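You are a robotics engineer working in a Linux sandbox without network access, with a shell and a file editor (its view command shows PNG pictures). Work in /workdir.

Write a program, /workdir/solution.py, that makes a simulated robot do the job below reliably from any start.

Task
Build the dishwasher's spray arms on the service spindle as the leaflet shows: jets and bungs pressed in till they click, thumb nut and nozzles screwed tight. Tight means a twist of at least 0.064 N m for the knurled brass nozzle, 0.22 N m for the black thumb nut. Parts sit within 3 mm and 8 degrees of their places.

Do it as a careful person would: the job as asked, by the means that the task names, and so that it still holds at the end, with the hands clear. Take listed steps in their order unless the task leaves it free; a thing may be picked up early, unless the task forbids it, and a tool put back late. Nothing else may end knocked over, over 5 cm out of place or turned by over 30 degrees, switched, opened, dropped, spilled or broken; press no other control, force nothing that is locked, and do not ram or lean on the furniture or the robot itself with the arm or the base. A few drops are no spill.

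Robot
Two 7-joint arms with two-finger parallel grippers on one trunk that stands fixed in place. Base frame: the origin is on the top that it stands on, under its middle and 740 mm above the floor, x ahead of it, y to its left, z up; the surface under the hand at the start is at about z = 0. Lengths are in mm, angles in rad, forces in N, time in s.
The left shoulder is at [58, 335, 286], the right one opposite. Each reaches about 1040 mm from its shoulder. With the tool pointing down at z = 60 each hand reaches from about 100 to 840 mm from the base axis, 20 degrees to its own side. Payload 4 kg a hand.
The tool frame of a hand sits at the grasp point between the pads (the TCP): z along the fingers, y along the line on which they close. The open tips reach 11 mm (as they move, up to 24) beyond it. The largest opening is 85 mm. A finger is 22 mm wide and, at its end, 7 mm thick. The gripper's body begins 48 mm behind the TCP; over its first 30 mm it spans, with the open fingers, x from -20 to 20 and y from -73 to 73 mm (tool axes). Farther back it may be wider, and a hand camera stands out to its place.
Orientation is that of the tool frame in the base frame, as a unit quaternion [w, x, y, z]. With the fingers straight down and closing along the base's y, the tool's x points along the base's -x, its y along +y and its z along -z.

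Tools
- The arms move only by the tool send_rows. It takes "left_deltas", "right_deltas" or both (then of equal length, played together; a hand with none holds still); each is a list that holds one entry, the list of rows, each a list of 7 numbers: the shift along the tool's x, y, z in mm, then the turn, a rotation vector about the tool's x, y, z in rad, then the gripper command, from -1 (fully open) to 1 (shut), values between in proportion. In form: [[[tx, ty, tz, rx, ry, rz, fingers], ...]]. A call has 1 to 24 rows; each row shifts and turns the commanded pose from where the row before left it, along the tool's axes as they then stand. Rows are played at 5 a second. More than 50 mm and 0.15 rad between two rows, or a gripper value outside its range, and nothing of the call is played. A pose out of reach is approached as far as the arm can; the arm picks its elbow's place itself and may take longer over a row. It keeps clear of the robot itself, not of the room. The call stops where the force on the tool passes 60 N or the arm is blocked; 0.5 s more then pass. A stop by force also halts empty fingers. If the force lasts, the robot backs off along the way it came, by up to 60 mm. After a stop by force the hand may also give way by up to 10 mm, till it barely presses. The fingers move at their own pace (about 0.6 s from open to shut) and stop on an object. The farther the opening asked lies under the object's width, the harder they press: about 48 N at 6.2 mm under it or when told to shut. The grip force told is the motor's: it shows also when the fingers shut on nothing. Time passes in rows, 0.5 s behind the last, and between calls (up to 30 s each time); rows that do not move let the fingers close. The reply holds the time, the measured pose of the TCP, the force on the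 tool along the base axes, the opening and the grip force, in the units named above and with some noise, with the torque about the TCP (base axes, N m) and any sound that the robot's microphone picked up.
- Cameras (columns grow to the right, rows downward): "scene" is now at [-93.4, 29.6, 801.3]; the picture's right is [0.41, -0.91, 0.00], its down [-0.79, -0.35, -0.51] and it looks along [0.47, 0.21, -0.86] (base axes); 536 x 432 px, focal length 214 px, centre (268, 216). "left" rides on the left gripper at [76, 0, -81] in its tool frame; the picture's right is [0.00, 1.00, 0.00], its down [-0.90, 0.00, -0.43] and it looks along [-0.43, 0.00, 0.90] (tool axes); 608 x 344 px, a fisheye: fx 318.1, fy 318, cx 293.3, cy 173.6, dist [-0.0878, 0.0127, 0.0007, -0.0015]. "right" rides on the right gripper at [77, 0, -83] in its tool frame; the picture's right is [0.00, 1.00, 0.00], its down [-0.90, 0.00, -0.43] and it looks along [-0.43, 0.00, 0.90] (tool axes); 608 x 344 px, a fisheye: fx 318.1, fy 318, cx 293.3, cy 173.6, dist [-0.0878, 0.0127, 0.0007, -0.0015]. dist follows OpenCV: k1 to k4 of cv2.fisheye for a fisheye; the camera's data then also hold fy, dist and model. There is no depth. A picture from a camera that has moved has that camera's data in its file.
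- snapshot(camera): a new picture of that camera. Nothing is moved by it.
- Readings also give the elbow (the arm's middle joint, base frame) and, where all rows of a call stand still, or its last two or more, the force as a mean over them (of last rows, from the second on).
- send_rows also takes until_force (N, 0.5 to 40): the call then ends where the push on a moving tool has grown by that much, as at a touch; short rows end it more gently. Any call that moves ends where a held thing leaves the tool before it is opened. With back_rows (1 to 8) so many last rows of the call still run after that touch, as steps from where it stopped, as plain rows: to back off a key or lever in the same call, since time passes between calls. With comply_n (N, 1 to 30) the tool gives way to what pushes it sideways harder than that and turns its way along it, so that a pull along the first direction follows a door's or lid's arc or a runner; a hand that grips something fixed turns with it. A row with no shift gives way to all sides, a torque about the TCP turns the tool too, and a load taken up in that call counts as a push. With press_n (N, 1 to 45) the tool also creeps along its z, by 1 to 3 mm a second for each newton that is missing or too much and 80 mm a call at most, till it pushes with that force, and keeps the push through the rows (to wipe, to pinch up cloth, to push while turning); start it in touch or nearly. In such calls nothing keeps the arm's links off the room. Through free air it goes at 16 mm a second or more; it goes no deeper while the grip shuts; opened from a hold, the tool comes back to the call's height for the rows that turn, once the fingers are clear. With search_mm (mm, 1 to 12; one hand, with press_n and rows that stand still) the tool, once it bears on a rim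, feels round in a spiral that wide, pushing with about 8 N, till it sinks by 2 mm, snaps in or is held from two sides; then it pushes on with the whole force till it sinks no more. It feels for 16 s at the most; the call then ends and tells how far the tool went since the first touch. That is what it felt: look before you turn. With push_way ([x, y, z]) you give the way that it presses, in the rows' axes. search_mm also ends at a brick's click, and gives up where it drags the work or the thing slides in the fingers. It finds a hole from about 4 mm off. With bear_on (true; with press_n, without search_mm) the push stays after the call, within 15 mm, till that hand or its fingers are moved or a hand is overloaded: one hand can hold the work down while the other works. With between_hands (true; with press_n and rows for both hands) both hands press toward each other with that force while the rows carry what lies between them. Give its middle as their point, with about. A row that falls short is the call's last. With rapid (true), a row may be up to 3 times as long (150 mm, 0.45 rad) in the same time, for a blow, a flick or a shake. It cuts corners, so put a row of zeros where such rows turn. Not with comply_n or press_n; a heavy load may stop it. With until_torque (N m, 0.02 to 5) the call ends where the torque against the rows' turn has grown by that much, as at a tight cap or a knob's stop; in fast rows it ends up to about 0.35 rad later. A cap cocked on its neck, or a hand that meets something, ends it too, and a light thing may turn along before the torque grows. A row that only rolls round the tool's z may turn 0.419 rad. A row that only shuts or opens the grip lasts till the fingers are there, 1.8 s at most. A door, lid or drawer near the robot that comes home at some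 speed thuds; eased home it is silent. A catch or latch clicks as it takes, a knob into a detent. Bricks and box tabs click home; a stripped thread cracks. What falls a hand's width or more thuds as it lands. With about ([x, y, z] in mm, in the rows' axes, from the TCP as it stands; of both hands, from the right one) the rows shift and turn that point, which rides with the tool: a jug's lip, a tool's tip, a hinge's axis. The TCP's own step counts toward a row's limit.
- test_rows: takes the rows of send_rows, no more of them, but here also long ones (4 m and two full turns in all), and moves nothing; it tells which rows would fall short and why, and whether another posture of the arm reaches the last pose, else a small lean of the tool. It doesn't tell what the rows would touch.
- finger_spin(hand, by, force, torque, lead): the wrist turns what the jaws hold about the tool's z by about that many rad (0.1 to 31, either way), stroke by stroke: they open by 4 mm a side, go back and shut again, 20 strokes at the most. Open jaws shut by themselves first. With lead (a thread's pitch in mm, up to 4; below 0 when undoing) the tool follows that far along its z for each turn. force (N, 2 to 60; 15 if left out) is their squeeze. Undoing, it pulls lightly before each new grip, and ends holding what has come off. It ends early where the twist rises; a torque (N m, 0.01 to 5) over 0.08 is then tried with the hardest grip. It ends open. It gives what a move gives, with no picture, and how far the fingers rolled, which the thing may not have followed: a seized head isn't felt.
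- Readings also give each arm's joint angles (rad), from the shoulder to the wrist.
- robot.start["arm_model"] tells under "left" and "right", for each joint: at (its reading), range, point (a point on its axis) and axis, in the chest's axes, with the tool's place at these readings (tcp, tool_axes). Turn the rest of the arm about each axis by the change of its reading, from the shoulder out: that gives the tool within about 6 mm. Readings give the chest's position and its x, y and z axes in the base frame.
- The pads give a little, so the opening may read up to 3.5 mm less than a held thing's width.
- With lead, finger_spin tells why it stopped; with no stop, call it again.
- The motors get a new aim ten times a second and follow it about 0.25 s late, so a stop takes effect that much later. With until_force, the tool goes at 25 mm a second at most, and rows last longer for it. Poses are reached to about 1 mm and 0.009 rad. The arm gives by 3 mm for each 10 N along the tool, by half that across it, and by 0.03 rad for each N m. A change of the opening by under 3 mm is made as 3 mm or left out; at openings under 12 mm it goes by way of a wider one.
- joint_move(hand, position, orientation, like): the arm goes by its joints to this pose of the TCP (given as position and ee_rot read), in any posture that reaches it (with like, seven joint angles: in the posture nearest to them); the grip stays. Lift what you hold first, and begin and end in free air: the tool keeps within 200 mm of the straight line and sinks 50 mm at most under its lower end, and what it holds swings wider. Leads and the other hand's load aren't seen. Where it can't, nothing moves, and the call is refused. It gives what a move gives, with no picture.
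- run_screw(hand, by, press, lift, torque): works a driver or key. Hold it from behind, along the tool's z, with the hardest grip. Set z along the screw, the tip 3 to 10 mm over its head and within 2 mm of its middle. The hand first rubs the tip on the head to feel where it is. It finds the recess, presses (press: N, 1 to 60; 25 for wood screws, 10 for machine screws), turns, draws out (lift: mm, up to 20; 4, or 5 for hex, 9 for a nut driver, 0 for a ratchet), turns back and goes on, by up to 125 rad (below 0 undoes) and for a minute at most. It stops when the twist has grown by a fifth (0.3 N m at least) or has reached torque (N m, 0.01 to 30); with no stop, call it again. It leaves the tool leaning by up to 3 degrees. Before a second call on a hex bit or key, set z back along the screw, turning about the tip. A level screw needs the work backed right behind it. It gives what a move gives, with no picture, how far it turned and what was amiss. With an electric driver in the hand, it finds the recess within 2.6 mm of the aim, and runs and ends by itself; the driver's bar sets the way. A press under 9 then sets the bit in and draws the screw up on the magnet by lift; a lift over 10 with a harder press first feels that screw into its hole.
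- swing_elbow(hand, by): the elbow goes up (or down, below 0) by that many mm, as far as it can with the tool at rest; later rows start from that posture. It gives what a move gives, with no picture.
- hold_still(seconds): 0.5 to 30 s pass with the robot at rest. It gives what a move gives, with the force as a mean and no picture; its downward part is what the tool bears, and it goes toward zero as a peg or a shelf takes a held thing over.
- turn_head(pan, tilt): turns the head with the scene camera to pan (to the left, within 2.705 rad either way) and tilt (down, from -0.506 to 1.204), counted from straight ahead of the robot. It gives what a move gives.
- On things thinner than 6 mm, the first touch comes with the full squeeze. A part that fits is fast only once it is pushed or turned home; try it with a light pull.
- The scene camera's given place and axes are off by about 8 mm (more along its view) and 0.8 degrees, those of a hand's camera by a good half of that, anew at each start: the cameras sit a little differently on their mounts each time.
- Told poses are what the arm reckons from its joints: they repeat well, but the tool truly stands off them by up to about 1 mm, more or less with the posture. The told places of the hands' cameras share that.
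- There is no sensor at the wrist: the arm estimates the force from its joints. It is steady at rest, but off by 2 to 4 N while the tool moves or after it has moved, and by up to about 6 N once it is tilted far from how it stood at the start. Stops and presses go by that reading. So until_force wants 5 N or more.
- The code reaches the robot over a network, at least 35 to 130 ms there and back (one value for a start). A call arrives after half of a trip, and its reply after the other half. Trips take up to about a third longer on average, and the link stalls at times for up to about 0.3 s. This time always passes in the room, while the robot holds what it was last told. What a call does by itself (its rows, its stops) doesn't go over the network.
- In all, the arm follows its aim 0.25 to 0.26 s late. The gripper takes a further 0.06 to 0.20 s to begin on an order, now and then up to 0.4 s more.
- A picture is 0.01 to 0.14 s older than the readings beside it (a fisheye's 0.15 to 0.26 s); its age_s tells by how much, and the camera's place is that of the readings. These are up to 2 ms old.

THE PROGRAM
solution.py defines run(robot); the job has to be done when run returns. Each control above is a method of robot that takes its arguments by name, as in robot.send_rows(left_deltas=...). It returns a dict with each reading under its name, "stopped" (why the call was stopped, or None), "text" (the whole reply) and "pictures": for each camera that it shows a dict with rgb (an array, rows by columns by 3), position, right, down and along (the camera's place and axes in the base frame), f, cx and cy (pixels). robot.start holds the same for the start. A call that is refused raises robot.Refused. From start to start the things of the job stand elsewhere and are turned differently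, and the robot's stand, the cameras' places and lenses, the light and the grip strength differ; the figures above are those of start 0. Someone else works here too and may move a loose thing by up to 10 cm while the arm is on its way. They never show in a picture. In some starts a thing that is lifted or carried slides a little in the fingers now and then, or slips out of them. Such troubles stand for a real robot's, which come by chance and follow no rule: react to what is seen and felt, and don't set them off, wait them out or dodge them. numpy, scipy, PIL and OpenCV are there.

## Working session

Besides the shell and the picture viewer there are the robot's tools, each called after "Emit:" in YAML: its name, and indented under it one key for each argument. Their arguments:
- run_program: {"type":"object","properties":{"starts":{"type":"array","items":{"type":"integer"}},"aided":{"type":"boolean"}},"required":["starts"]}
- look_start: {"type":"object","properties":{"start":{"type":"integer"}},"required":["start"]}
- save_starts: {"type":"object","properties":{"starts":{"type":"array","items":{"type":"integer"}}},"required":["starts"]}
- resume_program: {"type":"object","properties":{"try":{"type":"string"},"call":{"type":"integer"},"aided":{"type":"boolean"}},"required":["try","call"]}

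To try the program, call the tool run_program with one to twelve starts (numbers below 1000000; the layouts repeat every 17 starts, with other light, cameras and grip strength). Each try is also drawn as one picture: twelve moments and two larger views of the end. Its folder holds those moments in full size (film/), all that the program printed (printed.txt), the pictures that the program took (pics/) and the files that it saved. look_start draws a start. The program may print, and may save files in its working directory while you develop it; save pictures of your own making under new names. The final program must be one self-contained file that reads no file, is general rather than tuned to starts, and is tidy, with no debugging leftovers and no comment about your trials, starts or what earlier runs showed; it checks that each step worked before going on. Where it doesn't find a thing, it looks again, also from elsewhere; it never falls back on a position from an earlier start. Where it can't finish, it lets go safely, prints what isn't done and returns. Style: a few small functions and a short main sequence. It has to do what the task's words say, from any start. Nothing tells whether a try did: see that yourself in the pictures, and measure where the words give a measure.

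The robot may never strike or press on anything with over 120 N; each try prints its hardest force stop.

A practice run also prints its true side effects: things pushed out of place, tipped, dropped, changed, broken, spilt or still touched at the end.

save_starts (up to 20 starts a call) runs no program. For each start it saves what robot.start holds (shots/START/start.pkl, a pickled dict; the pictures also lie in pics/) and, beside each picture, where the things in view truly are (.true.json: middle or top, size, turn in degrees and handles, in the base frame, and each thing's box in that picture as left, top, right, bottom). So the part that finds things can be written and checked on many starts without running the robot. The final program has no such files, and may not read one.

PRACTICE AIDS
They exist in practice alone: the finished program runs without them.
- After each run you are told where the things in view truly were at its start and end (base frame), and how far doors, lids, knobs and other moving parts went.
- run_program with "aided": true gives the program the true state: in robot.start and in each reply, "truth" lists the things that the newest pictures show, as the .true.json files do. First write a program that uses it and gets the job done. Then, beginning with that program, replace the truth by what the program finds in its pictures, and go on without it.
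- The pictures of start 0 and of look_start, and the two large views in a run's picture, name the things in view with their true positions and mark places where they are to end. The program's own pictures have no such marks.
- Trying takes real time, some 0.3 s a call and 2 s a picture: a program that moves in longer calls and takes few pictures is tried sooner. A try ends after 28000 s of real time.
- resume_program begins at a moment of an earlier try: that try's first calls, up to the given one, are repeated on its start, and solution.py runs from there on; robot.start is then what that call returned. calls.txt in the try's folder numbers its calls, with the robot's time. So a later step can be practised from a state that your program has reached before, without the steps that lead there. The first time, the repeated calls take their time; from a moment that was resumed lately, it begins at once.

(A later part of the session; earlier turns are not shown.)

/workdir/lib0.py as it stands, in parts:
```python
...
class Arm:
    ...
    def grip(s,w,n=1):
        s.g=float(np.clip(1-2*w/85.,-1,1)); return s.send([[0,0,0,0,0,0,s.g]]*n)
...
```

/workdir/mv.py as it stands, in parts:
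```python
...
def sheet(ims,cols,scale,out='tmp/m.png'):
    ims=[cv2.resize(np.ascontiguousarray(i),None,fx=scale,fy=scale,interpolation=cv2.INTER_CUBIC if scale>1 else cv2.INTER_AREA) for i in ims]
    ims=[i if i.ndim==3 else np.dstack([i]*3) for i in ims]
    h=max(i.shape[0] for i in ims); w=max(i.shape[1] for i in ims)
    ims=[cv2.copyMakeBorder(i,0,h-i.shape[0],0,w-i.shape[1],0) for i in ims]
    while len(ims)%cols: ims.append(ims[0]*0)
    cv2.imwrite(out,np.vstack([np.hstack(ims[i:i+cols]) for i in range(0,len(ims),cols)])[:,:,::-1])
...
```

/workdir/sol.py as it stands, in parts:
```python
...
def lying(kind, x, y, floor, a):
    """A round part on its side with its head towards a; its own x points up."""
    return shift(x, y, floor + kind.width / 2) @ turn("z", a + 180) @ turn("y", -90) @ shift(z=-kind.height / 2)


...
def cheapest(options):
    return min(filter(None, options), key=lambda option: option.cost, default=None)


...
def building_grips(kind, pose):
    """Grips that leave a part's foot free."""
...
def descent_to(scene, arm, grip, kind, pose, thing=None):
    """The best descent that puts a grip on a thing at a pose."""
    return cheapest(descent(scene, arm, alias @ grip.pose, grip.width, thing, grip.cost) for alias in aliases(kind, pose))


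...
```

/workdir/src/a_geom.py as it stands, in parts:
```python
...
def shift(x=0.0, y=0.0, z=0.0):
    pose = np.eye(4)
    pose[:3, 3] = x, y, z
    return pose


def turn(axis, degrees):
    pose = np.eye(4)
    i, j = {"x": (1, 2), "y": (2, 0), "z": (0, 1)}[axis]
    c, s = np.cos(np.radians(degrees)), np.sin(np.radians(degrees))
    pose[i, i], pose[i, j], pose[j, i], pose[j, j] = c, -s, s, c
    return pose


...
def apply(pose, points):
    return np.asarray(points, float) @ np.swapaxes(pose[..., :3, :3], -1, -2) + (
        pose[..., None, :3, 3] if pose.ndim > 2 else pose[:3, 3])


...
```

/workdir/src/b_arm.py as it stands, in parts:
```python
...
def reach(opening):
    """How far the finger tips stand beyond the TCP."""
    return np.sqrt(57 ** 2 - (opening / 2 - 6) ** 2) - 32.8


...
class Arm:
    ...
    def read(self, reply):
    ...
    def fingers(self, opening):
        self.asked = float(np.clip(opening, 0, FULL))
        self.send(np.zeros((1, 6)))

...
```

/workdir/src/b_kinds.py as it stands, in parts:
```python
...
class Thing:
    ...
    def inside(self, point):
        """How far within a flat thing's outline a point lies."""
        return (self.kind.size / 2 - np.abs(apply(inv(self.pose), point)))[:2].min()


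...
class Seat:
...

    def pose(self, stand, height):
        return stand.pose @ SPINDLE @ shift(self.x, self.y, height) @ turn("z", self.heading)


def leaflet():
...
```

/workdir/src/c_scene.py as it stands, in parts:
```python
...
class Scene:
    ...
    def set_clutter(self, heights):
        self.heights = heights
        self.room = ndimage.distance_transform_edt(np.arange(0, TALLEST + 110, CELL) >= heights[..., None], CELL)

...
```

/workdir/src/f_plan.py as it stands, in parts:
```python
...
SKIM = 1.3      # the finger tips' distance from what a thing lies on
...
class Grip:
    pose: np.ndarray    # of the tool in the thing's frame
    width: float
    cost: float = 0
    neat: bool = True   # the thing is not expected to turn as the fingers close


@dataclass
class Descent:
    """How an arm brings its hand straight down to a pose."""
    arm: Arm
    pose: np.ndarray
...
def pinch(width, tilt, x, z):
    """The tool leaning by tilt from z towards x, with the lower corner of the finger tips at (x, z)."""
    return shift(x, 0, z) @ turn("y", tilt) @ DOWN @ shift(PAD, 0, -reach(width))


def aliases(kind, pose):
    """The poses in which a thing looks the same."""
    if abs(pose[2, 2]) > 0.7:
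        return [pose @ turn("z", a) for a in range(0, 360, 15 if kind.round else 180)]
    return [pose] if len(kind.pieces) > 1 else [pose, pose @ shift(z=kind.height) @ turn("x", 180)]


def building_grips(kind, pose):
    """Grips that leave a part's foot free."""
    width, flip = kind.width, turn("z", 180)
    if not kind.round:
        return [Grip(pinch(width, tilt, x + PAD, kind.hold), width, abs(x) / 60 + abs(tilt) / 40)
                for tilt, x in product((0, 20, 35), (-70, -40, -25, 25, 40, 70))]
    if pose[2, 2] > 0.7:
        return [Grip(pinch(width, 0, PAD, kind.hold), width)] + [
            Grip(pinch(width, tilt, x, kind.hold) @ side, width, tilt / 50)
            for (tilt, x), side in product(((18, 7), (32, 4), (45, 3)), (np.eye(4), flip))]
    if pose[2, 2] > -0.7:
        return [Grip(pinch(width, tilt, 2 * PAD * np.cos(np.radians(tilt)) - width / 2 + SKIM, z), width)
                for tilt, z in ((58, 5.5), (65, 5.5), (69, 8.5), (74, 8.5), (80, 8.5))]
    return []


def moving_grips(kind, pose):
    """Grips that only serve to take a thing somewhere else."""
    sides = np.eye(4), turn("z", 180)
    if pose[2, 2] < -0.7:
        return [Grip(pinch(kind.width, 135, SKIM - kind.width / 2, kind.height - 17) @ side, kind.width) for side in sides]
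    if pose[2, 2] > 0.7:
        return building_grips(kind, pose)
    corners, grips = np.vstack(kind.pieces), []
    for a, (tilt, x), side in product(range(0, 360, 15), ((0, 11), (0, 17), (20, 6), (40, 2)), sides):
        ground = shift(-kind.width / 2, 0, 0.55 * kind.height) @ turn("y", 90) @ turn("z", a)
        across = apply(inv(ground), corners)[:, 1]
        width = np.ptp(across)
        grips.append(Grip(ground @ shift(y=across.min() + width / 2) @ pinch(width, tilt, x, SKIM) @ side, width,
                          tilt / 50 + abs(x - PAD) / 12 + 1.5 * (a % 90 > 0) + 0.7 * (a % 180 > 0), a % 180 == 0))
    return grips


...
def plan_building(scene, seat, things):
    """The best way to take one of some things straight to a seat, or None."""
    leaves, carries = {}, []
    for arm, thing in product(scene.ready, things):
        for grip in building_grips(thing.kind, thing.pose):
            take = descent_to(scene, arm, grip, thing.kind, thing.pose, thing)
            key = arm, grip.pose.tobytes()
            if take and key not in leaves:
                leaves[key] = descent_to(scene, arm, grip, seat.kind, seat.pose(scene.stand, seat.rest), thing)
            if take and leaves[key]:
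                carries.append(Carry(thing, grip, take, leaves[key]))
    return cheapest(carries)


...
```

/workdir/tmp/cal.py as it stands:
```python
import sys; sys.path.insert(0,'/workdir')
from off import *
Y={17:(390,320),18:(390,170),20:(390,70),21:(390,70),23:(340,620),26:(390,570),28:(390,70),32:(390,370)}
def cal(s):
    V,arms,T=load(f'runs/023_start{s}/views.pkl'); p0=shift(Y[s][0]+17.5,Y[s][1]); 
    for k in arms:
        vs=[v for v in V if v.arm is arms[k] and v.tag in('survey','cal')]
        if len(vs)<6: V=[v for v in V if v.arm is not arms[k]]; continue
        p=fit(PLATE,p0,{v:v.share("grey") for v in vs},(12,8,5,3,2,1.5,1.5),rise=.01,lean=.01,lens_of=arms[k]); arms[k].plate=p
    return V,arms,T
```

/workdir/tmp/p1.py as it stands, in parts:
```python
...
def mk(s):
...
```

```bash
cd /workdir && (python3 tmp/p1.py 20 21 23 > tmp/a.txt 2>&1 &) ; sleep 2; python3 tmp/p1.py 26 28 32 > tmp/b.txt 2>&1; sleep 5; cat tmp/a.txt tmp/b.txt | grep -v "build.*cost [01]\../[01]\.. open 14/14 route [234]/[234]"
```

```text
--- 26 (390, 570)
  clear jet           left  at [385. 622.  16.] tilt  20/ 20 grip 1.5 cost 1.7/2.1 open 14/14 route 2/2  1.7s
  clear jet           left  at [429. 559.  16.] tilt   0/  0 grip 2.2 cost 4.6/2.8 open 7/14 route 2/2  1.9s
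  clear nozzle        left  at [430. 498.  18.] tilt   0/  0 grip 0.0 cost 0.2/1.5 open 14/14 route 2/2  2.1s
  move  jet           left  at [506. 729.   8.] tilt   0/  0 grip 0.7 cost 1.0/1.7 open 14/14 route 3/2  0.9s
  move  jet           left  at [579. 916.   8.] tilt  20/ 20 grip 1.5 cost 1.9/2.8 open 14/14 route 2/2  0.3s
  build bung          left  at [507. 846.  11.] tilt   0/  0 grip 0.0 cost 0.3/0.2 open 14/14 route 2/5  1.2s
  move  nozzle        left  at [201. 452.  10.] tilt  40/ 40 grip 1.6 cost 2.6/2.7 open 14/14 route 3/3  0.5s
--- 28 (390, 70)
  clear jet           right at [384. -24.  17.] tilt   0/  0 grip 1.2 cost 1.8/2.3 open 14/14 route 3/2  2.7s
  CANNOT CLEAR jet [15.11 11.81 12.25] 23.915777113896624
  clear nozzle        right at [377. 118.  18.] tilt   0/  0 grip 0.5 cost 0.6/1.3 open 14/14 route 2/2  3.1s
  build jet           right at [308. 242.   9.] tilt  21/ 69 grip 0.0 cost 0.6/1.3 open 14/14 route 5/3  0.9s
  move  jet           right at [195. 220.   8.] tilt   0/  0 grip 0.0 cost 0.5/0.8 open 14/14 route 3/2  1.4s
  move  jet           right at [210.  70.   8.] tilt   0/  0 grip 0.0 cost 0.0/0.2 open 14/14 route 2/2  2.4s
  move  jet           right at [210.  70.   8.] tilt   0/  0 grip 0.0 cost 0.0/0.2 open 14/14 route 2/2  2.3s
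  FAILED jet 0 113
--- 32 (390, 370)
  clear jet           left  at [436. 458.  17.] tilt   0/  0 grip 0.0 cost 0.3/0.7 open 14/14 route 2/2  2.0s
  build jet           left  at [540. 649.   8.] tilt  16/ 74 grip 0.0 cost 0.5/1.2 open 14/14 route 3/5  0.7s
  build jet           left  at [451. 571.   8.] tilt  21/ 69 grip 0.0 cost 2.3/1.0 open 7/14 route 4/2  0.6s
  move  jet           left  at [333. 482.  12.] tilt   4/ 20 grip 0.8 cost 2.9/1.9 open 14/14 route 2/2  1.2s
  move  jet           left  at [181. 469.   8.] tilt  40/ 40 grip 2.2 cost 2.8/5.5 open 14/14 route 3/2  0.8s
  move  jet           left  at [146. 512.   8.] tilt  20/ 20 grip 0.8 cost 2.0/1.5 open 14/14 route 2/2  0.4s
  move  nozzle        right at [157. 288.  10.] tilt  20/ 20 grip 1.5 cost 2.2/2.8 open 14/14 route 3/2  1.0s
```

```bash
cd /workdir && sleep 45; cat tmp/a.txt | grep -v "build.*cost [01]\../[01]\.. open 14/14 route [234]/[234]"; grep -A12 "^--- 28" tmp/b.txt; cat > tmp/p2.py <<'E'
import sys; sys.path.insert(0,'/workdir'); sys.path.insert(0,'/workdir/tmp')
from p1 import *
# seat feasibility for jets, worst case (all other jets in) and best case, for each stand place
sc=mk(28); base=sc.stand.pose.copy(); H0=sc.heights
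for (x,y) in ((390,-30),(390,70),(390,170),(390,270),(390,320),(390,370),(420,450),(390,570),(340,620),(340,320),(420,170)):
    sc.stand.pose=shift(x+17.5,y); H=np.zeros_like(H0); H[FLOOR[...,0]>x+150]=200; sc.set_clutter(H)
    L=leaflet(); fixed=[sc.stand]+[Thing(s.kind,s.pose(sc.stand,s.home),False) for s in L[:2]]; row=[]
    for s in L[2:8]:
        r=[]
        for others in ([],[o for o in L[2:8] if o is not s]):
            sc.things=fixed+[Thing(o.kind,o.pose(sc.stand,o.home),False) for o in others]
            for a in sc.arms:
                d=cheapest(descent_to(sc,a,g,JET,s.pose(sc.stand,s.rest)) for g in building_grips(JET,lying(JET,0,0,0,0))[2:])
                r.append('%.1f'%d.cost if d else ' - ')
        row.append('%d:%s/%s %s/%s'%(s.y,*r))
    print(x,y,' | '.join(row))
E
python3 tmp/p2.py
```

```text
--- 20 (390, 70)
  clear jet           left  at [425.  14.  16.] tilt   0/  0 grip 0.0 cost 0.5/1.2 open 14/14 route 3/2  2.8s
  build wash arm      left  at [171. 117.  12.] tilt  20/ 20 grip 0.9 cost 1.6/1.5 open 14/14 route 3/5  0.8s
  build jet           right at [497. 198.   8.] tilt  21/ 69 grip 0.0 cost 1.9/0.4 open 7/14 route 4/4  0.8s
  move  jet           right at [232. 304.   8.] tilt   0/  0 grip 2.2 cost 2.6/3.3 open 14/14 route 3/2  1.2s
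  move  jet           left  at [516. 151.   9.] tilt   0/  0 grip 2.7 cost 3.2/3.5 open 14/14 route 2/3  2.3s
  move  nozzle        left  at [ 403. -172.   10.] tilt   0/  0 grip 2.2 cost 2.5/2.8 open 14/14 route 2/2  2.1s
--- 21 (390, 70)
  clear jet           left  at [371. 119.  16.] tilt   0/  0 grip 0.0 cost 0.5/0.5 open 14/14 route 3/2  2.8s
  clear jet           left  at [362. 227.  16.] tilt   0/  0 grip 0.5 cost 1.3/0.7 open 14/14 route 2/2  1.8s
  move  jet           right at [163. 253.   8.] tilt  20/ 20 grip 0.8 cost 1.7/2.3 open 14/14 route 2/4  1.2s
  move  bung          left  at [224. 378.  11.] tilt  40/ 40 grip 1.6 cost 1.9/2.5 open 14/14 route 3/2  0.5s
  build nozzle        left  at [519. 158.  10.] tilt  10/ 80 grip 0.0 cost 0.8/0.8 open 7/14 route 2/3  0.5s
  move  nozzle        left  at [312. -34.  10.] tilt   0/  0 grip 0.5 cost 1.0/1.6 open 14/14 route 3/2  3.6s
--- 23 (340, 620)
  clear jet           left  at [413. 685.  16.] tilt   0/  0 grip 0.0 cost 0.2/0.6 open 14/14 route 2/3  2.2s
  clear jet           left  at [312. 573.  16.] tilt   0/  0 grip 2.2 cost 2.5/4.1 open 14/14 route 2/2  2.2s
  clear jet           left  at [366. 553.  16.] tilt   0/  0 grip 0.7 cost 0.9/1.3 open 14/14 route 2/2  2.1s
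  clear nozzle        left  at [372. 713.  18.] tilt   0/  0 grip 0.0 cost 0.4/0.7 open 14/14 route 3/2  2.2s
  CANNOT CLEAR nozzle [22.96  1.23 13.61] 3.3902058802562607
  build wash arm      left  at [102. 517.  10.] tilt  20/ 20 grip 1.2 cost 3.3/1.3 open 14/14 route 2/2  0.1s
  move  jet           left  at [431. 864.   8.] tilt   0/  0 grip 0.0 cost 0.5/1.0 open 14/14 route 3/2  1.0s
  build rinse arm     left  at [301. 311.   7.] tilt  35/ 35 grip 1.3 cost 2.2/1.8 open 14/14 route 2/2  0.2s
  STUCK nozzle -83 0 [array([380.46, 620.72,  17.61])]
--- 28 (390, 70)
  clear jet           right at [384. -24.  17.] tilt   0/  0 grip 1.2 cost 1.8/2.3 open 14/14 route 3/2  2.7s
  CANNOT CLEAR jet [15.11 11.81 12.25] 23.915777113896624
  clear nozzle        right at [377. 118.  18.] tilt   0/  0 grip 0.5 cost 0.6/1.3 open 14/14 route 2/2  3.1s
  build bearing ring  right at [ 274. -221.    5.] tilt  32/ 32 grip 0.6 cost 0.8/1.1 open 14/14 route 2/2  2.9s
  build wash arm      right at [216.  33.  11.] tilt   0/  0 grip 0.7 cost 1.1/0.9 open 14/14 route 2/2  0.8s
  build jet           right at [270. 100.   8.] tilt  21/ 69 grip 0.0 cost 0.2/1.2 open 14/14 route 2/3  0.9s
  build jet           right at [308. 242.   9.] tilt  21/ 69 grip 0.0 cost 0.6/1.3 open 14/14 route 5/3  0.9s
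  build jet           left  at [463. 355.   8.] tilt  21/ 69 grip 0.0 cost 0.4/0.9 open 14/14 route 3/2  0.9s
  build jet           right at [240. 225.   8.] tilt  21/ 69 grip 0.0 cost 0.8/0.5 open 14/14 route 2/4  0.8s
  move  jet           right at [195. 220.   8.] tilt   0/  0 grip 0.0 cost 0.5/0.8 open 14/14 route 3/2  1.4s
  move  jet           right at [210.  70.   8.] tilt   0/  0 grip 0.0 cost 0.0/0.2 open 14/14 route 2/2  2.4s
  move  jet           right at [210.  70.   8.] tilt   0/  0 grip 0.0 cost 0.0/0.2 open 14/14 route 2/2  2.3s
390 -30 45: - /1.2  - / -  | -45: - /3.9  - /3.9 | 80:1.3/0.9 1.7/ -  | -80:1.3/0.7  - /1.4 | 113:1.1/1.7 1.1/1.9 | -113:1.6/0.7 2.8/0.7
390 70 45: - /1.3  - / -  | -45:1.2/ -   - / -  | 80:1.0/1.4 1.3/2.7 | -80:1.1/1.0  - /1.7 | 113:1.0/1.4 1.0/2.7 | -113:0.9/1.0 0.9/1.0
390 170 45: - /1.7  - /1.7 | -45:1.2/1.3  - /1.3 | 80:1.0/1.5 1.0/ -  | -80:0.8/1.1 2.4/1.5 | 113:0.9/1.5 0.9/ -  | -113:0.7/0.9 0.7/1.1
390 270 45:1.9/3.4  - /3.4 | -45:1.7/1.3  - / -  | 80:0.9/1.5 1.0/ -  | -80:0.7/1.2 0.7/1.4 | 113:0.9/1.7 0.9/ -  | -113:0.8/1.3 0.8/1.3
390 320 45:1.3/ -   - / -  | -45:1.9/1.3  - / -  | 80:0.9/ -  0.9/ -  | -80:0.7/1.0 0.7/1.4 | 113:0.9/1.6 0.9/ -  | -113:0.7/1.2 0.7/1.2
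390 370 45:1.0/ -   - / -  | -45:1.9/1.2  - / -  | 80:0.9/ -  0.9/ -  | -80:0.6/1.1 0.7/1.3 | 113:0.9/1.6 0.9/ -  | -113:0.6/1.1 0.6/1.1
420 450 45:0.9/ -   - / -  | -45:2.2/1.1  - / -  | 80:0.9/ -  1.6/ -  | -80:0.6/1.0 0.8/1.3 | 113:0.9/1.6 0.9/ -  | -113:0.6/1.0 0.6/1.0
390 570 45:0.9/ -  3.5/ -  | -45:2.1/1.0 2.1/ -  | 80:0.8/ -  3.3/ -  | -80:0.7/0.9 1.1/1.2 | 113:0.8/ -  0.8/ -  | -113:0.7/0.9 0.7/0.9
340 620 45:0.9/ -  2.3/ -  | -45:1.8/1.1 1.8/ -  | 80:0.9/ -  2.9/ -  | -80:1.0/0.9 2.1/1.1 | 113:0.8/ -  0.8/ -  | -113:1.0/1.0 1.0/1.0
340 320 45:1.3/ -   - / -  | -45:2.0/1.3  - / -  | 80:1.0/ -  1.0/ -  | -80:0.7/1.3 0.9/1.4 | 113:0.9/1.7 0.9/ -  | -113:0.7/1.4 0.7/1.4
420 170 45:2.7/1.5 4.1/1.5 | -45:0.8/1.0  - /1.0 | 80:0.9/1.4 1.0/ -  | -80:0.7/0.9 2.6/1.5 | 113:0.9/1.4 0.9/ -  | -113:0.7/0.8 0.7/0.8
```

```bash
cd /workdir && python3 - <<'E'
p='src/f_plan.py'; s=open(p).read()
s=s.replace('''    neat: bool = True   # the thing is not expected to turn as the fingers close
''','''    neat: bool = True   # the thing is not expected to turn as the fingers close

    @property
    def free_foot(self):
        """How far the thing's foot stands out below the fingers."""
        return apply(self.pose, [[x, 0, reach(self.width)] for x in (-PAD, PAD)])[:, 2].min()
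''')
s=s.replace("seat.pose(scene.stand, seat.rest), thing)","seat.pose(scene.stand, seat.lowest(grip)), thing)")
s=s.replace("range(0, 360, 15 if kind.round else 180)","range(0, 360, 10 if kind.round else 180)")
s=s.replace('''kind.width / 2 + SKIM, z), width)
''','''''')
s=s.replace("- width / 2 + SKIM, z), width)","- width / 2 + SKIM, z), width, 0.5 * (z < 8))")
s=s.replace('''    for a, (tilt, x), side in product(range(0, 360, 15), ((0, 11), (0, 17), (20, 6), (40, 2)), sides):
        ground = shift(-kind.width / 2, 0, 0.55 * kind.height) @ turn("y", 90) @ turn("z", a)
        across = apply(inv(ground), corners)[:, 1]
        width = np.ptp(across)
        grips.append(Grip(ground @ shift(y=across.min() + width / 2) @ pinch(width, tilt, x, SKIM) @ side, width,
                          tilt / 50 + abs(x - PAD) / 12 + 1.5 * (a % 90 > 0) + 0.7 * (a % 180 > 0), a % 180 == 0))
''','''    for a, (tilt, x), side in product(range(0, 360, 15), ((0, 11), (0, 16), (10, 9), (20, 6), (30, 4), (40, 2)), sides):
        ground = shift(-kind.width / 2, 0, 0.55 * kind.height) @ turn("y", 90) @ turn("z", a)
        across = apply(inv(ground), corners)[:, 1]
        width = np.ptp(across)
        for roll in (0, 12, -12) if tilt < 20 else (0,):
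            axle = ground @ shift(0, across.min() + width / 2, kind.width / 2) @ turn("x", roll)
            grips.append(Grip(axle @ pinch(width, tilt, x, SKIM + abs(roll) / 3 - kind.width / 2) @ side, width,
                              tilt / 50 + (x > PAD) / 2 + abs(roll) / 10 + 1.5 * (a % 90 > 0) + 0.7 * (a % 180 > 0), a % 180 == 0))
''')
open(p,'w').write(s)
p='src/b_kinds.py'; s=open(p).read()
s=s.replace('''    def pose(self, stand, height):''','''    def lowest(self, grip):
        """How low the part's foot gets while it is held."""
        return max(self.rest, self.rim + SKIM - grip.free_foot) if self.x or self.y else self.rest

    def pose(self, stand, height):''')
open(p,'w').write(s)
E
sed -i 's/s.pose(sc.stand,s.rest)) for g in building_grips(JET,lying(JET,0,0,0,0))\[2:\]/s.pose(sc.stand,s.lowest(g))) for g in building_grips(JET,lying(JET,0,0,0,0))/; s/(390,370),(420,450),(390,570),(340,620),(340,320),(420,170)/(340,-30),(340,70),(420,0)/' tmp/p2.py
cat > tmp/p3.py <<'E'
import sys; sys.path.insert(0,'/workdir'); sys.path.insert(0,'/workdir/tmp')
from p1 import *
out=[]
for s in (28,23,26):
    sc=mk(s)
    for th in sc.things:
        if th.loose and sc.stand.inside(th.middle)>-5 and np.linalg.norm((th.middle-sc.stand.middle)[:2])<40:
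            t=time.time(); r=[(descent_to(sc,a,g,th.kind,th.pose,th),g) for a in sc.ready for g in moving_grips(th.kind,th.pose)]; r=[x for x in r if x[0]]
            print(s,th.kind.name,th.middle-sc.stand.middle+[17.5,0,0],len(r),sorted((round(float(d.cost),1),round(g.cost,1),round(d.opening-g.width)) for d,g in r)[:5],time.time()-t)
    H=sc.heights; im=cv2.applyColorMap((np.sqrt(H/280)*255).astype(np.uint8),cv2.COLORMAP_VIRIDIS)[:,:,::-1].copy()
    for th in sc.things: 
        i,j=((th.middle-CORNER)/CELL)[:2].round().astype(int); im[i,j]=255,0,0
    out.append(cv2.resize(im[15:112,12:250],None,fx=5,fy=5,interpolation=0))
sheet(out,1,1)
E
(python3 tmp/p2.py > tmp/a.txt 2>&1 &); sleep 1; python3 tmp/p3.py; sleep 60; cat tmp/a.txt
```

```text
28 jet [32.61 11.81 12.25] 16 [(4.9, 3.4, 7), (4.9, 3.4, 7), (5.0, 3.4, 7), (5.0, 3.4, 7), (5.0, 3.4, 7)] 7.784488201141357
23 nozzle [40.46  1.23 13.61] 4 [(3.0, 1.7, 7), (3.2, 1.7, 7), (5.9, 3.9, 7), (6.3, 3.9, 7)] 4.1013123989105225
26 jet [ 39.41 -10.62  12.15] 9 [(4.3, 2.2, 7), (4.3, 2.2, 7), (4.4, 3.9, 14), (4.4, 3.9, 14), (5.3, 3.4, 7)] 3.9897475242614746
```

View /workdir/tmp/m.png

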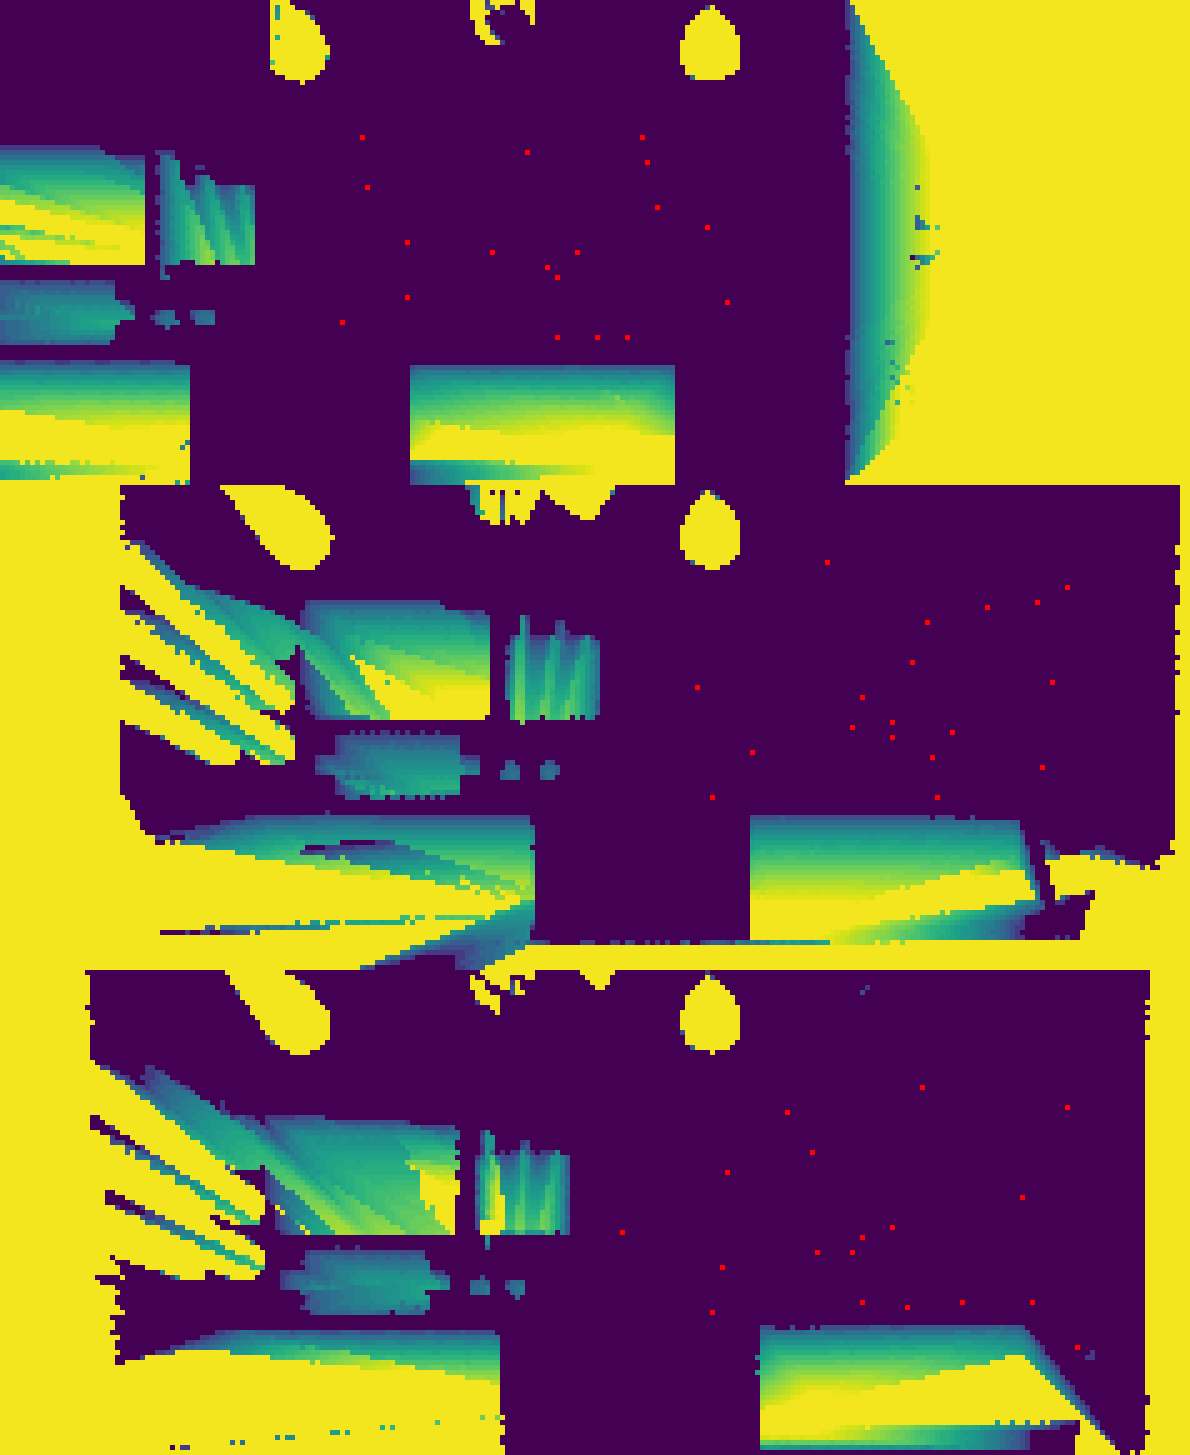

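```bash
cd /workdir && sleep 100; cat tmp/a.txt; pgrep -af p2.py
```

```text
390 -30 45:1.4/0.9 1.7/3.3 | -45:1.3/1.0 2.9/1.2 | 80:1.3/0.9 1.6/ -  | -80:1.4/1.0 2.7/1.2 | 113:1.3/1.3 1.3/1.3 | -113:1.3/0.7 1.7/0.7
390 70 45:1.4/1.4 1.5/2.3 | -45:0.8/1.1 2.2/1.6 | 80:1.1/1.3 1.3/2.7 | -80:0.9/1.1 3.2/1.4 | 113:1.0/1.4 1.0/2.4 | -113:0.9/1.0 0.9/1.0
390 170 45:1.4/1.6 1.4/1.6 | -45:1.1/1.2 1.1/1.3 | 80:1.0/1.5 1.0/3.0 | -80:0.8/1.2 1.2/1.5 | 113:1.0/1.4 1.0/ -  | -113:0.7/0.9 0.7/1.2
390 270 45:1.4/2.1 1.4/2.1 | -45:1.1/1.3 1.1/1.5 | 80:0.9/1.5 1.0/ -  | -80:0.7/1.3 0.7/1.4 | 113:0.9/1.4 0.9/ -  | -113:0.7/1.2 0.7/1.2
390 320 45:1.3/2.9 1.4/3.0 | -45:1.1/1.2 1.1/1.5 | 80:0.9/3.0 0.9/ -  | -80:0.6/1.3 0.7/1.4 | 113:0.9/1.4 0.9/ -  | -113:0.7/1.3 0.7/1.3
340 -30 45:1.6/1.3 2.2/3.1 | -45:1.7/1.2 3.9/1.8 | 80:1.6/1.9 2.0/ -  | -80:1.6/1.0  - /1.7 | 113:1.4/1.6 1.5/1.6 | -113:1.7/1.0 2.0/1.0
340 70 45:1.5/3.4 1.8/3.4 | -45:1.2/1.3 2.1/2.1 | 80:1.3/1.7 1.6/ -  | -80:1.3/1.2 3.0/2.2 | 113:1.3/1.8 1.3/2.6 | -113:1.3/1.2 1.3/1.2
420 0 45:1.4/0.9 1.5/1.9 | -45:0.9/1.0 1.9/1.2 | 80:1.1/0.9 1.4/2.9 | -80:0.9/0.7 2.9/1.1 | 113:1.1/1.0 1.1/1.0 | -113:1.0/0.7 1.0/0.7
```

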